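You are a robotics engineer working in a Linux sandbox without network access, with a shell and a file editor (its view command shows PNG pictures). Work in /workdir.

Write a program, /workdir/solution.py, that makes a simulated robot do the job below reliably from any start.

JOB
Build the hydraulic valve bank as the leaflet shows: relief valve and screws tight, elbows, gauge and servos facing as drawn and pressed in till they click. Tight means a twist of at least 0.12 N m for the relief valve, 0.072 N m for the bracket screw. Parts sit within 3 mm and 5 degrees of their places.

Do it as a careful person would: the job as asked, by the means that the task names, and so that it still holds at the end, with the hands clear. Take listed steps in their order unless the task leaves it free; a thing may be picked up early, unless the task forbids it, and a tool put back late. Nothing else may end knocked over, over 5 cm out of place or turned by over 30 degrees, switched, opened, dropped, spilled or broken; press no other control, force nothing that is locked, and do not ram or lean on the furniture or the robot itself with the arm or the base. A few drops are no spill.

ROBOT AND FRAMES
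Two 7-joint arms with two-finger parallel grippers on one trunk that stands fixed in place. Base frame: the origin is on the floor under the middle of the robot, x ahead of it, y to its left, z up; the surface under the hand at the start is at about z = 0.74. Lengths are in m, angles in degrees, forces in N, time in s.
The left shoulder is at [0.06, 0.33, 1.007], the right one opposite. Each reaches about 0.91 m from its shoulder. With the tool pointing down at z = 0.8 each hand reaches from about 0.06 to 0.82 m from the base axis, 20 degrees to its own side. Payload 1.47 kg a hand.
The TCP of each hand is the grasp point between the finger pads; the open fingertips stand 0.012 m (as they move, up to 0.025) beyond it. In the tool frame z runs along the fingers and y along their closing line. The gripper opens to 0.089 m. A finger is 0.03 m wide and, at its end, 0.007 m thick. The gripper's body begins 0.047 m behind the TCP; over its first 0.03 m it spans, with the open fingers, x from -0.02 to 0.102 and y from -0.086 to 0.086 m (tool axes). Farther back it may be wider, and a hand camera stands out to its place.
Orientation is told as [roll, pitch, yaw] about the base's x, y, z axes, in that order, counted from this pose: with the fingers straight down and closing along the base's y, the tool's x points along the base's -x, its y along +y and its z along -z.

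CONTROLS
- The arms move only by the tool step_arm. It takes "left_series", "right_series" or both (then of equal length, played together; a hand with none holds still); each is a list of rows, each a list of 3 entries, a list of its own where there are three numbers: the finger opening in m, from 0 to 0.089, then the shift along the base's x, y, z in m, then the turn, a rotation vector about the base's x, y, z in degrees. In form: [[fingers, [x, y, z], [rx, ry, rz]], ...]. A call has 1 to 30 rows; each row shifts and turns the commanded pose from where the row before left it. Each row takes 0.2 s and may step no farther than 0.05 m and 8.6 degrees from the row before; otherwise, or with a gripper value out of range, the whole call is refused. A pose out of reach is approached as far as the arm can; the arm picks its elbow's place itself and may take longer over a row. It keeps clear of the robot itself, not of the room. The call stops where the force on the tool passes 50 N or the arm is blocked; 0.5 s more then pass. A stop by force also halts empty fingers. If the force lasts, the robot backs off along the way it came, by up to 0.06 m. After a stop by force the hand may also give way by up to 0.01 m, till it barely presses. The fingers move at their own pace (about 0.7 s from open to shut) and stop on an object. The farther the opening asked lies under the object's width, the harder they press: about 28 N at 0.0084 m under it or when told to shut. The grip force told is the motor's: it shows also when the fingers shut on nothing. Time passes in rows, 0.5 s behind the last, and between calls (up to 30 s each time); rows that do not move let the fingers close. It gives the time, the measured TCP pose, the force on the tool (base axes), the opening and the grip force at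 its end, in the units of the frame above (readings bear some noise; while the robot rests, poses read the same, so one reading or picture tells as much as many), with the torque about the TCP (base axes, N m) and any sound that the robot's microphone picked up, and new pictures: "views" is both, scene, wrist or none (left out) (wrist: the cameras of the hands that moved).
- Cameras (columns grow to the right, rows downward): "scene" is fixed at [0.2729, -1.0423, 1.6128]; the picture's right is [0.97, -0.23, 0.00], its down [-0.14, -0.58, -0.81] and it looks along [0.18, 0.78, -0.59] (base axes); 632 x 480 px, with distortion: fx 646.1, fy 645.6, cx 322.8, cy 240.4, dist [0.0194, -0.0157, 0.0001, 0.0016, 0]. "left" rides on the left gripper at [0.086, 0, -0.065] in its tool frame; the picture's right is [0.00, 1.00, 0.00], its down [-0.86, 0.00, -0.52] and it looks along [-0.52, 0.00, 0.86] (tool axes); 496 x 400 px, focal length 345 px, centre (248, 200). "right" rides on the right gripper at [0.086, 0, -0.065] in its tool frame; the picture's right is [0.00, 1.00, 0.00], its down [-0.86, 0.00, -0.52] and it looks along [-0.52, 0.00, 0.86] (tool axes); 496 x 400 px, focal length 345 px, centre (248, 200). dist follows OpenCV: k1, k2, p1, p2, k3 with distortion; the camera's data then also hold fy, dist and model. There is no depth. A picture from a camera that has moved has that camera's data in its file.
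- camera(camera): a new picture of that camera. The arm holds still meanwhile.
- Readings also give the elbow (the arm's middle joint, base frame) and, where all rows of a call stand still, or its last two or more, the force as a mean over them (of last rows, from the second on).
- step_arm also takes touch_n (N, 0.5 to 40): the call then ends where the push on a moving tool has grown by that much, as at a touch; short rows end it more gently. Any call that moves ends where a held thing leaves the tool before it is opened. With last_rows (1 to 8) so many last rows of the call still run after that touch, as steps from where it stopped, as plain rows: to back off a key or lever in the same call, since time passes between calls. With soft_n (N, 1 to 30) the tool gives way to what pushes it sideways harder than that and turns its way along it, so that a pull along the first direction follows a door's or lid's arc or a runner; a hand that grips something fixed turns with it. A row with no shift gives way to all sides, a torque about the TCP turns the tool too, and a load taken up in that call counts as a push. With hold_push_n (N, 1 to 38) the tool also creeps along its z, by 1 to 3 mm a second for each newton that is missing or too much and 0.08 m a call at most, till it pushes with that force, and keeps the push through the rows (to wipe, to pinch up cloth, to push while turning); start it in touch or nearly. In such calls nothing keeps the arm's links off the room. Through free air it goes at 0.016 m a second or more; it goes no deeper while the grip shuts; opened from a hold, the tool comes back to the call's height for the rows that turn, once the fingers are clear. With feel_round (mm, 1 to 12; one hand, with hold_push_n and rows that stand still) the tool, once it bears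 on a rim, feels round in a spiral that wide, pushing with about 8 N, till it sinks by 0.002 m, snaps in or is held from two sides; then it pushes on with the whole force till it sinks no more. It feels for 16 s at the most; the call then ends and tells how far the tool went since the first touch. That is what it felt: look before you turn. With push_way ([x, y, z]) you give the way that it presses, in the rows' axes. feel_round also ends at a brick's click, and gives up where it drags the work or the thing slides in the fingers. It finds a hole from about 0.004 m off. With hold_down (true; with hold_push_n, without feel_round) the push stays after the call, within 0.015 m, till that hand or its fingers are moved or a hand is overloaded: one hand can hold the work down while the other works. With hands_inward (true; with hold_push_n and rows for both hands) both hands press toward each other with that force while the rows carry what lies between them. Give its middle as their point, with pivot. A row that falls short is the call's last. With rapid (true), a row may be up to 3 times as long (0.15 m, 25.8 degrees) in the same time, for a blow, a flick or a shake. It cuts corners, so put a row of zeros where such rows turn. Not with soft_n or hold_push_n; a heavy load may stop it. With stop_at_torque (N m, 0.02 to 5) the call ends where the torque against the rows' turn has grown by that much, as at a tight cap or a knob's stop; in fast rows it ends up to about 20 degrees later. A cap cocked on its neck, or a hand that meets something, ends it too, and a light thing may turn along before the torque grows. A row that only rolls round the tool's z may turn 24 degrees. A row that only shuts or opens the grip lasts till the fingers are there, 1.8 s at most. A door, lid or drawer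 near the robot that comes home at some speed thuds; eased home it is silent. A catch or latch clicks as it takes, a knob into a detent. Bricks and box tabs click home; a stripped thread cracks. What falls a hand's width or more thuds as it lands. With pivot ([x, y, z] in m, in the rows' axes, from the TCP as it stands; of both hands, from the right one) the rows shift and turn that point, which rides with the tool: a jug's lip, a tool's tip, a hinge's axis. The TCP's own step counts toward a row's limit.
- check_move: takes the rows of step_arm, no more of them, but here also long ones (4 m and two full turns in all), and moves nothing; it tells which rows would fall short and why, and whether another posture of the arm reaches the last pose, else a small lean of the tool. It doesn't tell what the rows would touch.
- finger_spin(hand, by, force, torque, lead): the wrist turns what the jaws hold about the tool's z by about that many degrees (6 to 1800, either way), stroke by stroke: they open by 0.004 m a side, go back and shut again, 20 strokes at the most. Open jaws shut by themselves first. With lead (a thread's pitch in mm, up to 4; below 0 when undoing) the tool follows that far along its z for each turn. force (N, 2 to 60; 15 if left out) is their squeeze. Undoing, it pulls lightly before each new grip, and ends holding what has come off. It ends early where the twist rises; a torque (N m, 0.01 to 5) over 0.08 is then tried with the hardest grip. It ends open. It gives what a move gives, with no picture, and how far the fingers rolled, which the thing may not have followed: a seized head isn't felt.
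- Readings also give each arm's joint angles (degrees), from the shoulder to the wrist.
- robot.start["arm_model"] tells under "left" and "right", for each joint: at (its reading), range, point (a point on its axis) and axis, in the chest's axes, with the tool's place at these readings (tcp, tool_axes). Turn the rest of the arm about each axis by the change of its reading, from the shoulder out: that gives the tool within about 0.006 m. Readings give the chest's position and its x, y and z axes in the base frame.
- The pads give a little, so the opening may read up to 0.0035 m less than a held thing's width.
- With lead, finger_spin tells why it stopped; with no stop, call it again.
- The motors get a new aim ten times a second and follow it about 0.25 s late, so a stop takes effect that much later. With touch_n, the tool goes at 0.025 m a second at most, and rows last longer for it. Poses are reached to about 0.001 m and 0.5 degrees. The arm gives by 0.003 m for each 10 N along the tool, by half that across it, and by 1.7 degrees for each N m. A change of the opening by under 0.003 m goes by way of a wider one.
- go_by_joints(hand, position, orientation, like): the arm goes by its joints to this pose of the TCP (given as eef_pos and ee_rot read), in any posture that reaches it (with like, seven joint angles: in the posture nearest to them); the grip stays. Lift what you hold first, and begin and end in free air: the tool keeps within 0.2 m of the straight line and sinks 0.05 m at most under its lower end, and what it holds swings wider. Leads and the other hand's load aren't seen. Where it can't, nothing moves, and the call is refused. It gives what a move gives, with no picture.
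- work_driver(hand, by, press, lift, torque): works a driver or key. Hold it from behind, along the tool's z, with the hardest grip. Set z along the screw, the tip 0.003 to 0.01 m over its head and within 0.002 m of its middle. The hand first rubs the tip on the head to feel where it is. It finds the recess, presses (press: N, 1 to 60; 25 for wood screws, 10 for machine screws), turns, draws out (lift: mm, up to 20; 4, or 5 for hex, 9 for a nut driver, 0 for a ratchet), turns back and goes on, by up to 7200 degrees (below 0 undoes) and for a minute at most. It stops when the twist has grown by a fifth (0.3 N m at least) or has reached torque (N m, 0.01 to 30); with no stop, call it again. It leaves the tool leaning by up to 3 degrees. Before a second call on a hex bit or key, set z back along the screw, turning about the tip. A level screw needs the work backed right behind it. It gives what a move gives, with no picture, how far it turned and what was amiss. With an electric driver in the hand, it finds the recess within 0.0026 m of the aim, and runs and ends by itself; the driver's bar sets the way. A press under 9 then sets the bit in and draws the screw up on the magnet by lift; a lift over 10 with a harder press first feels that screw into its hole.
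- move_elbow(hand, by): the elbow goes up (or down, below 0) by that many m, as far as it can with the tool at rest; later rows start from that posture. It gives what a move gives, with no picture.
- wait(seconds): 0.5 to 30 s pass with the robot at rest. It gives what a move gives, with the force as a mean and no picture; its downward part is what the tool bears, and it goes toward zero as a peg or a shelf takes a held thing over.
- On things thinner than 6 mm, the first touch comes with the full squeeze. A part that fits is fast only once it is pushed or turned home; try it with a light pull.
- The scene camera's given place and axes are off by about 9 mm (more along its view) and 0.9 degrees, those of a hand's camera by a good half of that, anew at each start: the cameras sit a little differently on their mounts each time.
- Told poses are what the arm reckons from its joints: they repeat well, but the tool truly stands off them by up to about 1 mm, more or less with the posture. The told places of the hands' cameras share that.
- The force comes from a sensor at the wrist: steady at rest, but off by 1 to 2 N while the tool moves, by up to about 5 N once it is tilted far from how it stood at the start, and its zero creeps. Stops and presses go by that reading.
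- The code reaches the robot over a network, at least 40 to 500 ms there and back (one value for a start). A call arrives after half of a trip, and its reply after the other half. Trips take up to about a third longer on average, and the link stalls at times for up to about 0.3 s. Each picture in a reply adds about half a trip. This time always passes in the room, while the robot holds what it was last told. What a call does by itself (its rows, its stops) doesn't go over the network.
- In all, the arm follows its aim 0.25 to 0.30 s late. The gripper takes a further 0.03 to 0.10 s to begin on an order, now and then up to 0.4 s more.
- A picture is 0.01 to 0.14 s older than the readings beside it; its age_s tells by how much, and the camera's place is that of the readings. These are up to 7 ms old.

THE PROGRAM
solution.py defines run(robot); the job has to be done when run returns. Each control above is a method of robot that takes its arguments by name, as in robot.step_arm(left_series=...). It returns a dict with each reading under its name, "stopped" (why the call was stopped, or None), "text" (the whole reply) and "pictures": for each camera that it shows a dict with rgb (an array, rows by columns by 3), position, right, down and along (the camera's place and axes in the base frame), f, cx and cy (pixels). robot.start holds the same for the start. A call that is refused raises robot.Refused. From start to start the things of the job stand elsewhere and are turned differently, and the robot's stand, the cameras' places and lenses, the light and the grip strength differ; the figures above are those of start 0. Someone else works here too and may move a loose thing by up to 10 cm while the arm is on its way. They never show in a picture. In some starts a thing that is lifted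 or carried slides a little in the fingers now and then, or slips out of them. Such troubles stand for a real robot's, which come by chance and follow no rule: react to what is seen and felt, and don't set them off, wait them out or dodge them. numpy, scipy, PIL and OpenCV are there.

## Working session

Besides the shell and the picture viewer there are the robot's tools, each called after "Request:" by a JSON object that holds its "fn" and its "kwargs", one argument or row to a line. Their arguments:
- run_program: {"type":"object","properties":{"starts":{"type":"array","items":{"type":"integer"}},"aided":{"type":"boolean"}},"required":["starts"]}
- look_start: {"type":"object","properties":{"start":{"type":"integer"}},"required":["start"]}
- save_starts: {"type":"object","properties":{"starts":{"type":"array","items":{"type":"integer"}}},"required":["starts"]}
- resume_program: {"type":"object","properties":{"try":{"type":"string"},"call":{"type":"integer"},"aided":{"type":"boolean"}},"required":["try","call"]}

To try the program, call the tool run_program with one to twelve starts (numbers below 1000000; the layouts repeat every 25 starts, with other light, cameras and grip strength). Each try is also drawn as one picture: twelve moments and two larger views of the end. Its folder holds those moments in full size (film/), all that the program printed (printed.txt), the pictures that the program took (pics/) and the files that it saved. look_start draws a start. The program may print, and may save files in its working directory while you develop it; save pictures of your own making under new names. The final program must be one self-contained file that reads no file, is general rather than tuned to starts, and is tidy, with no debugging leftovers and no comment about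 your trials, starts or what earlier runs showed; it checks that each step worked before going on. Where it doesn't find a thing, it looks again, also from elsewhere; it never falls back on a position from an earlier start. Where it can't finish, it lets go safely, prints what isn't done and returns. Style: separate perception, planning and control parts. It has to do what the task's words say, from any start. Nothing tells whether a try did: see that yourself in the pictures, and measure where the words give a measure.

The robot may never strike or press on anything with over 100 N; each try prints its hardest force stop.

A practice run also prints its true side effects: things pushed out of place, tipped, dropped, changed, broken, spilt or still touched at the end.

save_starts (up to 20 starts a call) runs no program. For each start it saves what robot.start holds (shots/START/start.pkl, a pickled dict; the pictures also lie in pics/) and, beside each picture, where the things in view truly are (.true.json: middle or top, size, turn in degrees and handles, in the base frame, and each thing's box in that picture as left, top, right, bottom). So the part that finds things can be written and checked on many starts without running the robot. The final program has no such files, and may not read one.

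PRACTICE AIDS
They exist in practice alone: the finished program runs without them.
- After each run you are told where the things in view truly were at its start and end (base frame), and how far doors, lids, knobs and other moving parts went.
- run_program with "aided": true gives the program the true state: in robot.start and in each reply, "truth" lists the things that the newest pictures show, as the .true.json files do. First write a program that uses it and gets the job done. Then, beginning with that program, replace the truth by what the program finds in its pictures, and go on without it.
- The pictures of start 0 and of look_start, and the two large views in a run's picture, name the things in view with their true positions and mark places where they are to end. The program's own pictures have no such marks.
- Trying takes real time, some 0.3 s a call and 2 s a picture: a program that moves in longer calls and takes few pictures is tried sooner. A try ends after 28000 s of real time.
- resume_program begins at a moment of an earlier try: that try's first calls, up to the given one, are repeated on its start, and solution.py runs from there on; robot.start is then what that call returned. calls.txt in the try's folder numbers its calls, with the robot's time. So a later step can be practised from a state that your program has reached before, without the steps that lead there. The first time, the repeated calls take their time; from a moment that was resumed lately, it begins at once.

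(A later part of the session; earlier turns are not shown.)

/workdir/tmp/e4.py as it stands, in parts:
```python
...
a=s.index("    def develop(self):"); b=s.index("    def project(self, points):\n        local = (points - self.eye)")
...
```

View /workdir/tmp/a.png

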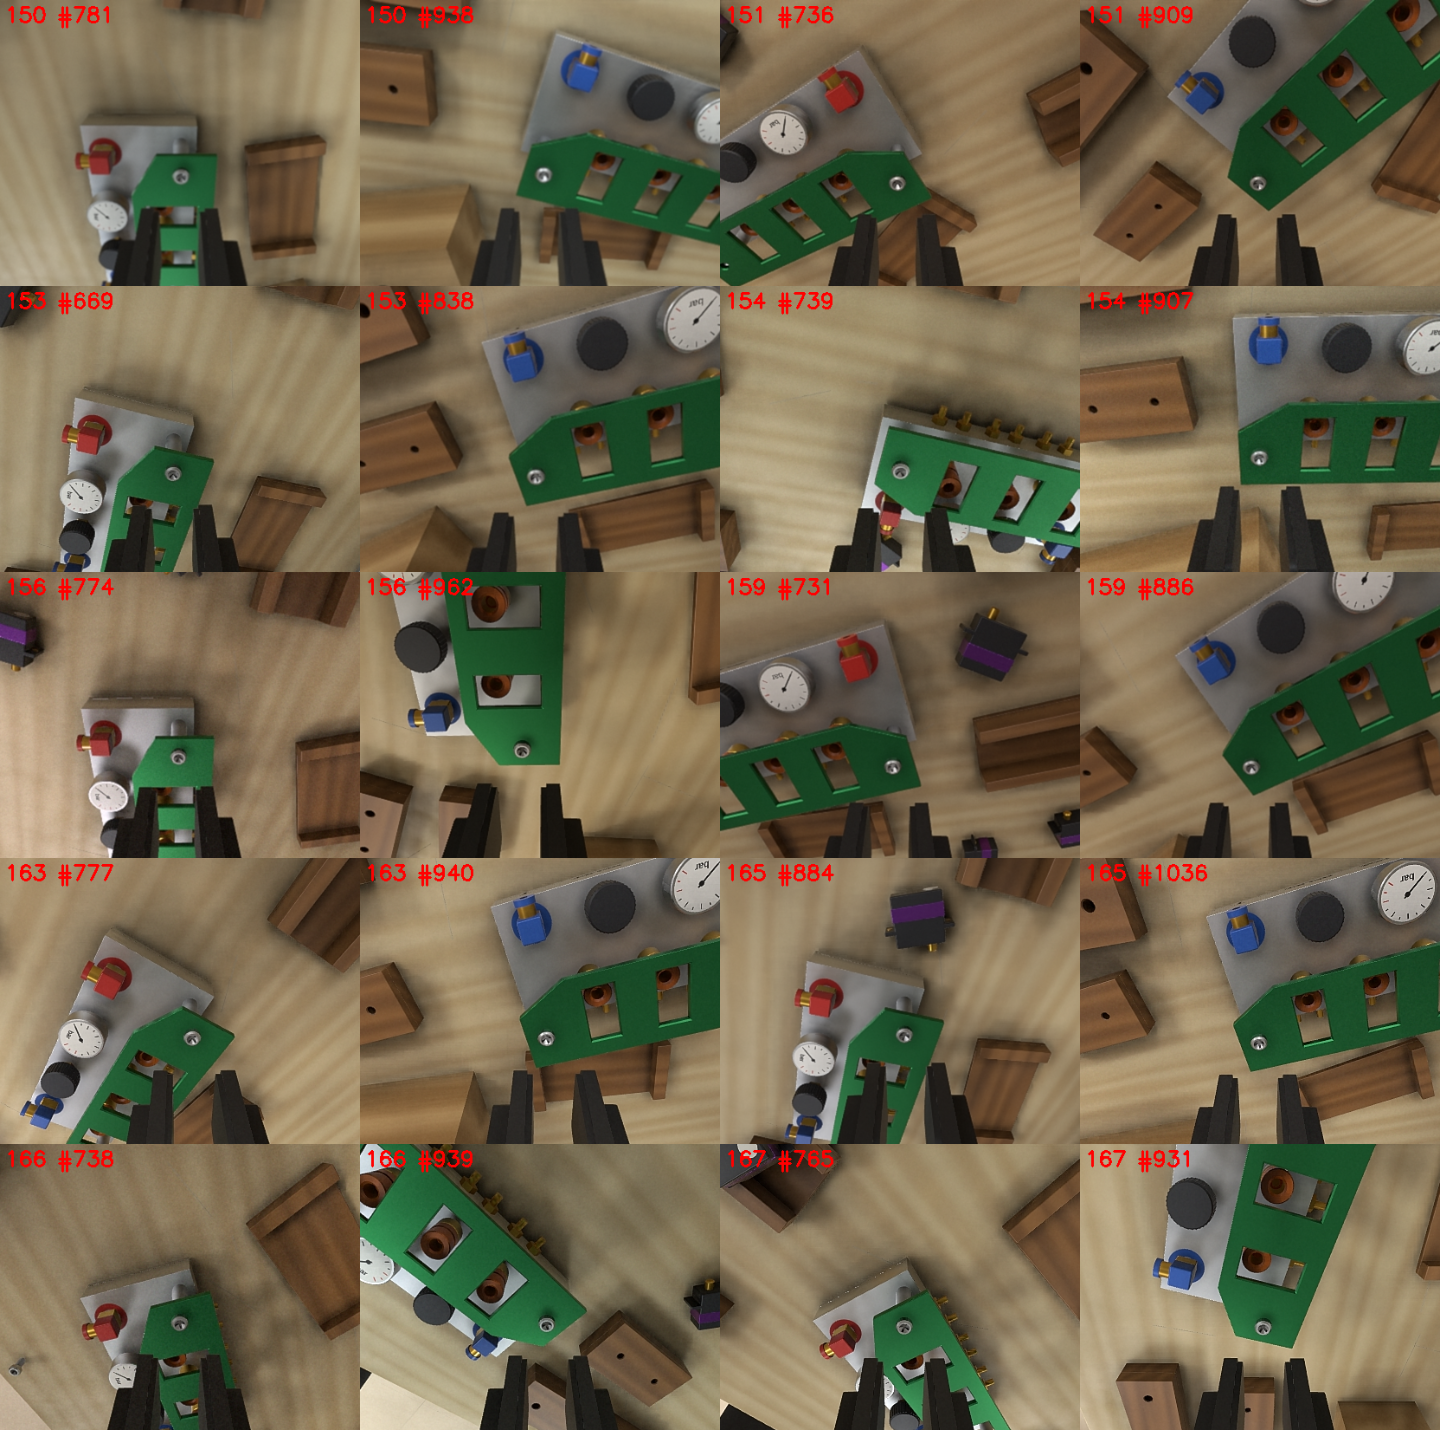

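```bash
cd /workdir && for d in runs/002_start1 runs/004_start0 runs/005_start1; do echo $d $(ls $d | tr '\n' ' ') :: $(ls $d/pics | grep png | tr '\n' ' ' | cut -c1-400); done
```

```text
runs/002_start1 pics :: 000_left.png 000_right.png 000_scene.png
runs/004_start0 calls.txt film film.png pics printed.txt solution.py :: 000_left.png 000_right.png 000_scene.png 004_left.png 006_left.png 008_left.png 010_left.png 013_left.png 015_left.png 018_left.png 020_left.png 023_left.png 025_left.png 027_left.png 030_left.png
runs/005_start1 calls.txt film film.png pics printed.txt solution.py :: 000_left.png 000_right.png 000_scene.png 005_right.png 007_right.png 010_right.png 012_right.png 015_right.png 020_right.png 025_right.png 029_right.png 034_right.png 039_right.png 044_right.png 048_right.png 053_right.png
```

```bash
cd /workdir && python - <<'EOF'
import glob,cv2,numpy as np
fs=sorted(glob.glob('runs/004_start0/pics/*_left.png'))[1:]
ims=[cv2.resize(cv2.imread(f),(360,290)) for f in fs]
for f,i in zip(fs,ims): cv2.putText(i,f[-12:-9],(5,25),0,0.8,(0,0,255),2)
ims+=[np.zeros_like(ims[0])]*(-len(ims)%4)
cv2.imwrite('tmp/a.png',np.vstack([np.hstack(ims[i:i+4]) for i in range(0,len(ims),4)]))
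EOF
```

```text
(no output)
```

View /workdir/tmp/a.png

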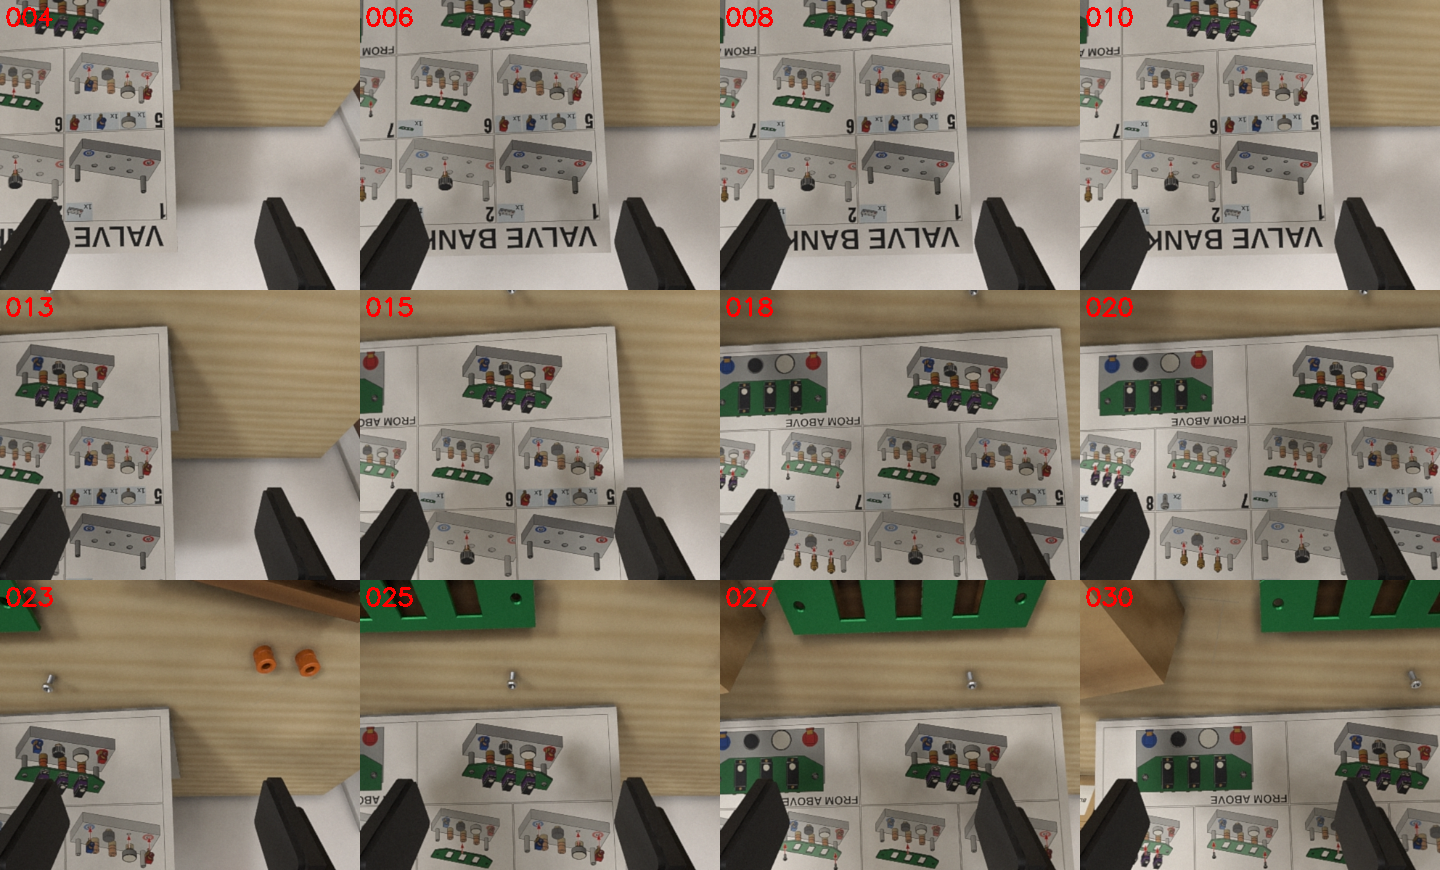

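```bash
cd /workdir && python - <<'EOF'
import cv2
im=cv2.imread('runs/004_start0/pics/020_left.png')[70:330,0:280]
cv2.imwrite('tmp/a.png',cv2.resize(cv2.rotate(im,cv2.ROTATE_180),None,fx=3.5,fy=3.5,interpolation=cv2.INTER_CUBIC))
EOF
cat dev/strokes.sh; bash dev/strokes.sh 052 | cut -c1-200 | head -40
```

```text
r=$1; shift
for s in ${@:-$(ls -d runs/${r}_start* | sed 's/.*_start//')}; do echo -n "== $s"; grep -E "STROKE|fasten (br|rel)" runs/${r}_start$s/log.txt | sed -E 's/ +/ /g; s/^ //; s/0\.([0-9]{3})\b/\1/g; s/\.0\)/)/; s/, /,/g' | awk '/fasten/{printf "\n%s%s: ",substr($4,1,1),($4=="bracket"?$6:""); next} {y=($NF=="None"?"":$NF)} /__init__/{printf "%s ",y; next} /head_height/{printf "h%s ",$5; next} /spin/{printf "spin%s ",y; next} {printf "%s%s%s ", $5,substr($6,1,1),y}'; echo; done | cut -c1-330
== 132
r: (-73,771,-95) spin(10,767,-97) 0.08F(-34,767,-97) 0.08T(-54,767,-97) 0.16T(-62,767,-97) 
b1: (101,799,-96) h4.63 spin(84,794,-96) h-0.27 043T(81,794,-95) 085F(77,794,-96) 078T(75,794,-96) 
b2:  h4.83 spin h-0.17 0.04T 043T 085F 078T 
== 133
r: (161,771,79) spin(-116,767,77) 0.08F(-160,767,78) 0.08T(-179,767,78) 0.16T(173,767,77) 
b1:  
b1:  h5.03 spin h5.03 spin h4.93 spin h5.03 spin h5.03 spin h5.03 spin 
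b1: (88,799,78) h4.63 spin(-92,795,78) h0.23 0.04F(-180,795,78) 0.04F(94,794,77) 0.04T(70,794,78) 043T(69,794,77) 085F(65,794,77) 078F(61,794,77) 072F(59,794,77) 065F(57,794,77) 058T(56,794,77) 
b2:  h4.73 spin h-0.07 0.04T 043T 085F 078F 072T 
== 135
r: (-101,771,-91) spin(-17,767,-95) 0.08F(-60,767,-95) 0.08T(-81,767,-95) 0.16T(-89,767,-95) 
b1: (-165,799,-95) h4.63 spin(158,794,-98) h-0.17 0.04T(153,794,-98) 043T(152,794,-98) 085T(149,794,-98) 
b2: (-73,799,-98) h4.63 spin(-89,794,-98) h-0.17 0.04T(-90,794,-98) 043T(-91,794,-98) 085F(-93,794,-98) 078F(-94,794,-99) 072F(-95,794,-99) 065F(-96,794,-99) 058T(-97,794,-99) 
== 136
r: (1,771,-113) spin(88,767,-114) 0.08F(44,767,-114) 0.08T(23,767,-114) 0.16T(13,767,-114) 
b1: (-102,799,-114) h4.53 spin(-113,794,-114) h-0.37 043T(-114,794,-115) 085F(-118,794,-115) 078F(-120,794,-114) 072F(-122,794,-115) 065F(-123,794,-115) 058F(-124,794,-115) 052T(-125,794,-115) 
b2:  h4.73 spin h0.13 0.04T 0.04T 043T 085F 078T 
== 137
r: (79,771,-92) spin(159,767,-92) 0.08F(116,767,-92) 0.08T(98,767,-92) 0.16T(91,767,-92) 
b1: (46,799,-91) h4.43 spin(45,794,-91) h-0.17 0.04T(27,794,-92) 043T(25,794,-92) 085F(21,794,-92) 078T(20,794,-92) 
b2:  h4.63 spin h-0.27 043T 085F 078T 
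== 139
r: (-126,771,53) spin(-31,768,52) 0.08F(-75,767,52) 0.08T(-105,767,53) 0.16T(-115,767,53) 
b1: (-19,799,51) h4.93 spin(-52,797,51) h2.53 spin(-11,794,50) h0.03 0.04T(-40,794,50) 0.04T(-41,794,50) 043T(-43,794,50) 085T(-44,794,50) 
b2: (-19,799,50) h4.63 spin(-36,794,49) h-0.17 0.04T(-38,794,49) 043T(-39,794,49) 085T(-41,794,49) 
== 144
r: (152,771,87) spin(-126,767,86) 0.08F(-169,767,86) 0.08T(172,767,86) 0.16T(163,767,86) 
b1:  h4.63 spin h2.63 spin h-0.17 0.04F 043T 085T 
b2: (-166,806,85) 
b2: (-173,799,85) h4.53 spin(179,794,84) h-0.37 043T(173,794,84) 085F(169,794,84) 078T(168,794,84) 
== 149
r: (32,771,-99) spin(112,767,-99) 0.08F(69,767,-99) 0.08T(53,767,-100) 0.16T(44,767,-100) 
b1: (-101,799,-100) h4.73 spin(-108,794,-100) h-0.17 0.04T(-118,794,-100) 043T(-121,794,-100) 085F(-126,794,-100) 078F(-128,794,-100) 072T(-129,794,-100) 
b2:  h4.53 spin h-0.27 043T 085F 078T 
== 152
r: (28,771,-112) spin(114,767,-115) 0.08F(70,767,-115) 0.08T(50,767,-115) 0.16T(41,767,-115) 
b1:  h4.43 spin h-0.37 043T 085F 078F 072T 
b2: (140,799,-115) h4.13 spin(-172,795,-117) h-0.47 043F(136,794,-116) 043T(131,794,-116) 085F(130,794,-116) 078T(128,794,-116) 
== 155
```

View /workdir/tmp/a.png

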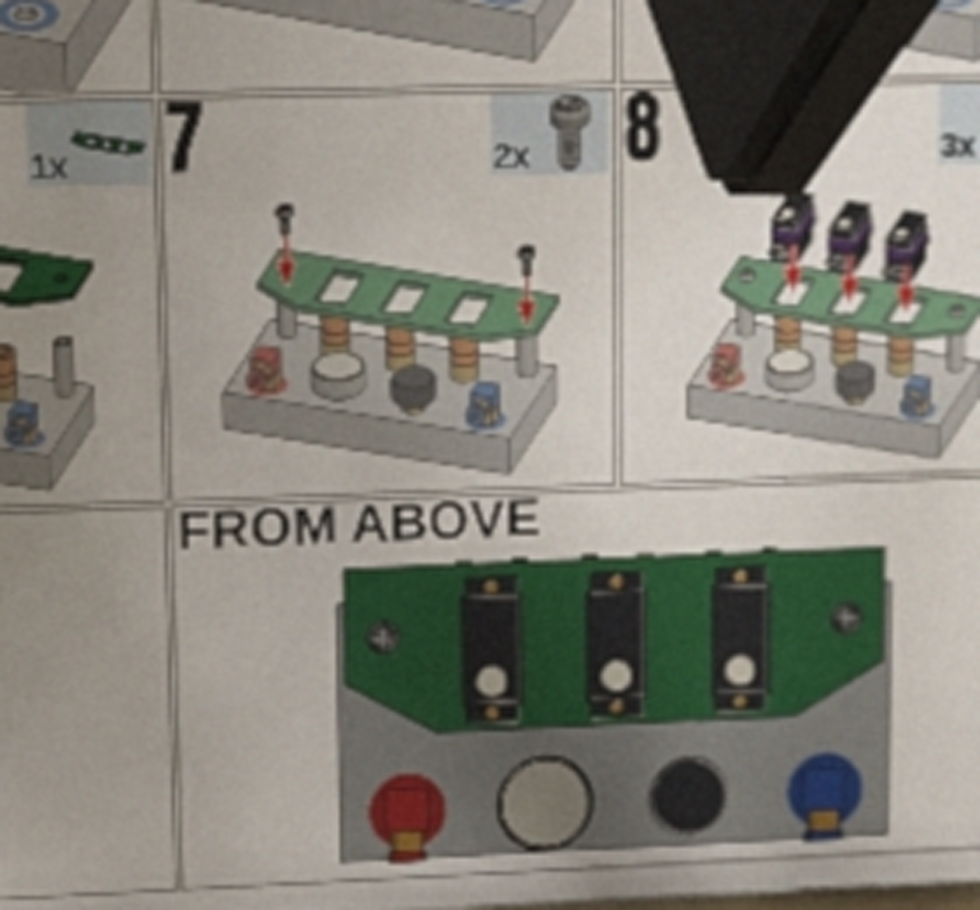

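```bash
cd /workdir && python - <<'EOF'
import glob,cv2,numpy as np
d='runs/053_start156'
fs=sorted(glob.glob(d+'/pics/*_left.png')+glob.glob(d+'/pics/*_right.png'),key=lambda f:int(f.split('/')[-1].split('_')[0]))
fs=[f for f in fs if 490<int(f.split('/')[-1].split('_')[0])<600]
ims=[cv2.resize(cv2.imread(f),(240,194)) for f in fs][:30]
for f,i in zip(fs,ims): cv2.putText(i,f.split('/')[-1][:5],(5,20),0,0.6,(0,0,255),2)
ims+=[np.zeros_like(ims[0])]*(-len(ims)%6)
cv2.imwrite('tmp/a.png',np.vstack([np.hstack(ims[i:i+6]) for i in range(0,len(ims),6)]))
EOF
```

```text
(no output)
```

View /workdir/tmp/a.png

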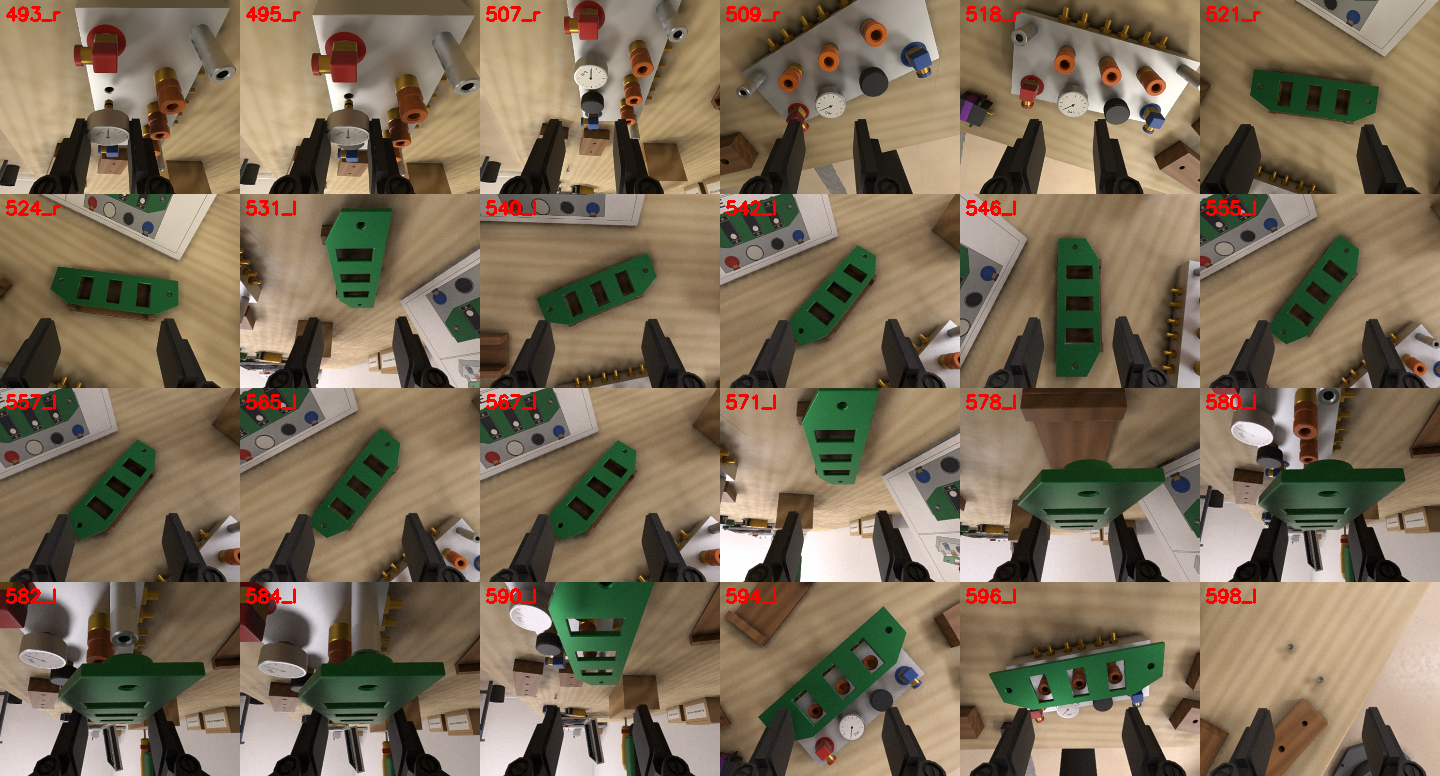

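```bash
cd /workdir && cmp solution.py tmp/solution_053.py && echo same && wc -l solution.py && grep -n "MOST_STEPS" solution.py && tail -n 260 solution.py
```

```text
same
2209 solution.py
1608:MOST_STEPS = 40
2170:        for _ in range(MOST_STEPS):
        self.lost_at = None if found else part.middle
        return found

    def look_for(self, kind):
        """Looks for a missing part round where it was last seen, or else all over the bench."""
        if self.lost_at is None:
            self.survey()
        else:
            point, self.lost_at = np.r_[self.lost_at[:2], TABLE], None
            self.bench.search(kind, self.inspect(point, 0.3))

    def follow_block(self, views):
        if not self.bench.follow_block(views):
            raise Mishap("the block is not where it was")

    def look_for_block(self):
        """Finds the block after it has moved. The part that stands in its seat has gone along."""
        before = self.bench.block.pose
        self.bench.block.failures += 1
        self.arm.rise(max(0, TABLE + 0.16 - self.arm.tool[2, 3]))
        if not self.bench.find_block(self.inspect(self.bench.block.middle, 0.24 + 0.04 * (self.bench.block.failures % 4))):
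            raise Mishap("the block is not to be seen")
        if self.placed:
            self.placed.pose = self.bench.block.pose @ inverse(before) @ self.placed.pose

    # Handling

    def fetch(self, part, seat):
        """Picks a part up. One that is hard to get at is first drawn or lifted into the open."""
        planner = self.planner(part)
        part.failures, part.sure = part.failures + 1, False
        self.attempts += 1
        grasp, otherwise = planner.grasp(part, seat, self.arm.side), self.attempts % 3 == 0
        dragging = bool(grasp) == otherwise and planner.dragging(part)
        if dragging:
            self.drag(part, *dragging)
            return
        grasp = grasp or planner.grasp(part, seat, self.arm.side, rough=True)
        if not grasp:
            if part.failures > 2:
                self.bench.loose.remove(part)
            raise Mishap(f"there is no way to take hold of the {part.kind.name}")
        self.pick(part, *grasp)
        self.attempts = 0

    def drag(self, part, stance, shift):
        self.travel(self.planner(part).hover(stance, 0, ((0, 35), (0, 20))), 0)
        self.arm.set_fingers(0)
        if self.arm.move(shifted(stance.tool, -4 * MM * Z), 2 * MM, touch_n=3):
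            self.arm.steps(shift, (0, 0, 0), 12, hold_push_n=3, push_way=[0, 0, -1])
            part.pose = shifted(part.pose, shift)
        self.arm.rise(RETREAT)

    def pick(self, part, stance, hold):
        planner = self.planner(part)
        self.travel(planner.hover(stance, hold.width, ((45, 30), (25, 35), (0, 45), (0, 30))), hold.width)
        arm, views = self.arm, [self.arm.look()]
        found = follow(part, self.bench.before_block(views), FLAT, apart=True)
        if found.merit < LEAST_MERIT:
            raise Mishap(f"the {part.kind.name} is not where it was")
        part.pose = found.pose
        try:
            arm.held, arm.hold = arm.take(part, hold), hold
            self.bench.loose.remove(part)
            arm.wrest(planner.squaring(part))
        finally:
            arm.rise(RETREAT, 0.01)
        arm.look()

    def deliver(self, seat):
        """Takes the held part to its seat or, if it can't get there in this hold, to a better place on the bench."""
        arm = self.arm
        hold = replace(arm.hold, tool=inverse(arm.held.pose))
        seating = arm.held.failures < 2 and self.planner().seating(arm.side, seat, hold)
        if seating:
            self.insert(seat, *seating)
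        else:
            self.lay_down(seat)

    def lay_down(self, seat):
        arm, planner = self.arm, self.planner()
        part = Thing(arm.held.kind, arm.tool @ arm.held.pose)
        part.pose = planner.laying(arm.side, part, seat, replace(arm.hold, tool=inverse(arm.held.pose)))
        goal = part.pose @ inverse(arm.held.pose)
        self.travel(planner.hover(planner.stance(arm.side, goal), arm.hold.width, ((0, 35), (0, 20))), arm.hold.width)
        if not arm.move(shifted(goal, 6 * MM * Z), 5 * MM, touch_n=4):
            arm.move(shifted(goal, -3 * MM * Z), 1.5 * MM, touch_n=2.5)
        self.bench.loose.append(part)
        self.detours += 1
        arm.let_go(arm.hold.width)

    def insert(self, seat, angle, rise):
        """Lowers the held part into its seat by sight and by feel, and lets it go at the height `rise` or where it stops."""
        arm, fitting, planner = self.arm, FITTINGS[seat.kind], self.planner()

        def aim(height):
            return shifted(self.bench.seat_pose(seat) @ pose(turn(Z, angle)), height * Z) @ inverse(arm.held.pose)

        def height():
            return (arm.tool - aim(0))[2, 3]

        def enters(shift):
            arm.move(shifted(aim(max(height(), fitting.depth * MM) + 2 * MM * shift.any()), shift), touch_n=4)
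            for _ in range(2):
                arm.rise(rise - MM - height(), 1.5 * MM, touch_n=3)
                stops.append(height())
                if stops[-1] < max(halfway, max(stops) - 0.6 * fitting.depth * MM):
                    return True
            return False

        stops, halfway = [], (fitting.depth * MM + (rise if fitting.twists else fitting.let_go[1] * MM)) / 2
        offsets = [(0, fitting.depth + above - rise / MM) for above in (35, 25, 15)]
        self.travel(planner.hover(planner.stance(arm.side, aim(rise)), arm.hold.width, offsets), arm.hold.width)
        arm.clicked = False
        try:
            for above in (10, 4, 2):
                self.follow_block([arm.look()])
                arm.move(aim((fitting.depth + above) * MM), 4 * MM, touch_n=4)
            if not any(enters(shift) for shift in PROBES if height() < (fitting.depth + 4) * MM):
                arm.held.failures += 1
                raise Mishap(f"the {seat.name} did not go in")
        except Mishap:
            arm.rise(25 * MM)
            raise
        self.placed = Thing(seat.kind, arm.tool @ arm.held.pose)
        self.bench.loose.append(self.placed)
        arm.let_go(arm.hold.width)
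        self.fast = fitting.clicks and arm.clicked

    def find_placed(self, seat, views):
        """Finds the part in its seat anew. Returns how far it has to be turned, or None if it isn't seen there."""
        self.follow_block([view.behind(seat.kind.shape, self.placed.pose) for view in views])
        found = faced(find_seated(seat.kind, self.bench.seat_pose(seat), self.bench.before_block(views)), views)
        if not found or found.merit < 0.9 * LEAST_MERIT:
            return None
        self.placed.pose = pose(pointed(found.pose[:3, :3]), found.pose[:3, 3])
        return wrap(heading(self.bench.block.pose[:3, 0]) - heading(found.pose[:3, 0]))

    def height(self, seat):
        return (self.placed.pose - self.bench.seat_pose(seat))[2, 3]

    def check(self, seat):
        """Looks at the part in its seat, and works on it if it isn't finished."""
        fitting, views = FITTINGS[seat.kind], [self.arm.look()]
        steep = angle_between(views[0].eye - self.placed.middle, Z) < 55 and views[0].sees(self.placed.middle)
        angle = self.find_placed(seat, views) if steep else None
        if angle is None:
            views = self.inspect(self.placed.middle, earlier=views if steep else ())
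            angle = self.find_placed(seat, views)
        if angle is None:
            self.search_anew(self.placed, views)
            self.placed = None
            raise Mishap(f"the {seat.name} is not in its seat")
        height = self.height(seat) / MM
        home = (self.fast and height < 3.5) or (height < 2 and not fitting.last_grip)
        if home and not (fitting.clicks and abs(angle) > (3.5 if fitting.swivels else 90)):
            self.bench.loose.remove(self.placed)
            self.bench.fit(seat)
            self.placed = None
        elif fitting.last_grip and height < fitting.depth and (fitting.swivels or abs(angle) < 90):
            self.fast = home
            self.fasten(seat, -200 if fitting.twists else angle * fitting.swivels)
        else:
            raise Askew(f"the {seat.name} sits askew")

    def fasten(self, seat, angle):
        """Takes the part in its seat from straight above, to turn it by an angle and press it in, or to screw it tight."""
        fitting, planner = FITTINGS[seat.kind], self.planner(self.placed)

        def target():
            return Thing(seat.kind, shifted(self.placed.pose, -self.height(seat) * Z * fitting.swivels))

        grip = planner.last_grip(target(), angle, self.arm.side)
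        if not grip:
            raise Askew(f"the {seat.name} can't be reached from above")
        stance, hold, room = grip
        self.travel(planner.hover(stance, hold.width, ((0, 45), (0, 35), (0, 25))), hold.width)
        arm, needed = self.arm, self.find_placed(seat, [self.arm.look()])
        if needed is None or (abs(wrap(needed - angle)) > 30 and not seat.kind.round):
            raise Mishap(f"the {seat.name} can't be made out")
        if seat.kind.round:
            hold.tool = pose(self.placed.pose[:3, :3].T @ stance.tool[:3, :3], hold.tool[:3, 3])
        arm.clicked, self.fast, tight = self.fast, False, False
        try:
            arm.come_down(target().pose @ hold.tool)
            if fitting.twists:
                tight = (LowScrewing if seat.kind is SCREW else Screwing)(arm, hold.width, room).tighten(*fitting.twists)
            elif fitting.swivels or not arm.clicked:
                arm.grip(hold.width)
                if fitting.swivels and abs(needed) > 1.5:
                    if seat.kind is not GAUGE:  # only the gauge turns while it is home
                        arm.unseat()
                    arm.roll(room + wrap(needed - angle), 6)
                if room == angle:
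                    arm.press_in()
        finally:
            arm.let_go(hold.width)
            self.fast = tight if fitting.twists else arm.clicked

    # The job

    def step(self, seat):
        """Does the next thing that a seat needs, by what is known now."""
        parts = parts_for(seat, self.bench)
        if not self.bench.block.sure:
            self.look_for_block()
        elif self.arm.held:
            self.deliver(seat)
        elif self.placed:
            self.check(seat)
        elif self.lost_at is not None or not parts:
            self.look_for(seat.kind)
        elif not parts[0].sure:
            self.examine(parts[0])
        else:
            self.fetch(parts[0], seat)

    def fill(self, seat):
        """Works on a seat till it is finished, and tells whether it is."""
        self.setbacks = self.detours = 0
        for _ in range(MOST_STEPS):
            try:
                self.step(seat)
            except Mishap as mishap:
                print(f"{seat.name}: {mishap}")
                self.setbacks += 1
                if isinstance(mishap, Slip):
                    self.lost_at = self.arm.tool[:3, 3]
                elif isinstance(mishap, Askew):
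                    self.placed.sure, self.placed = seat.kind is not SCREW, None
            if seat in self.bench.fitted:
                return True
        return False

    def build(self):
        for self.arm in self.arms.values():
            self.park()
        while not self.bench.block and self.surveys < 3:
            self.survey()
        while self.bench.block and len(self.bench.fitted) < len(SEATS) and self.fill(next_seat(self.bench)):
            pass

    def leave(self):
        """Puts down what is held, takes the hand away and tells what is left undone."""
        for self.setbacks in range(4):
            with contextlib.suppress(Mishap):
                if self.arm.held:
                    self.lay_down(next_seat(self.bench))
                self.park()
                break
        undone = [seat.name for seat in SEATS if seat not in self.bench.fitted]
        print("Not done: " + ", ".join(undone) if undone else "The valve bank is built.")


def run(robot):
    job = Job(robot)
    try:
        job.build()
    finally:
        job.leave()
```

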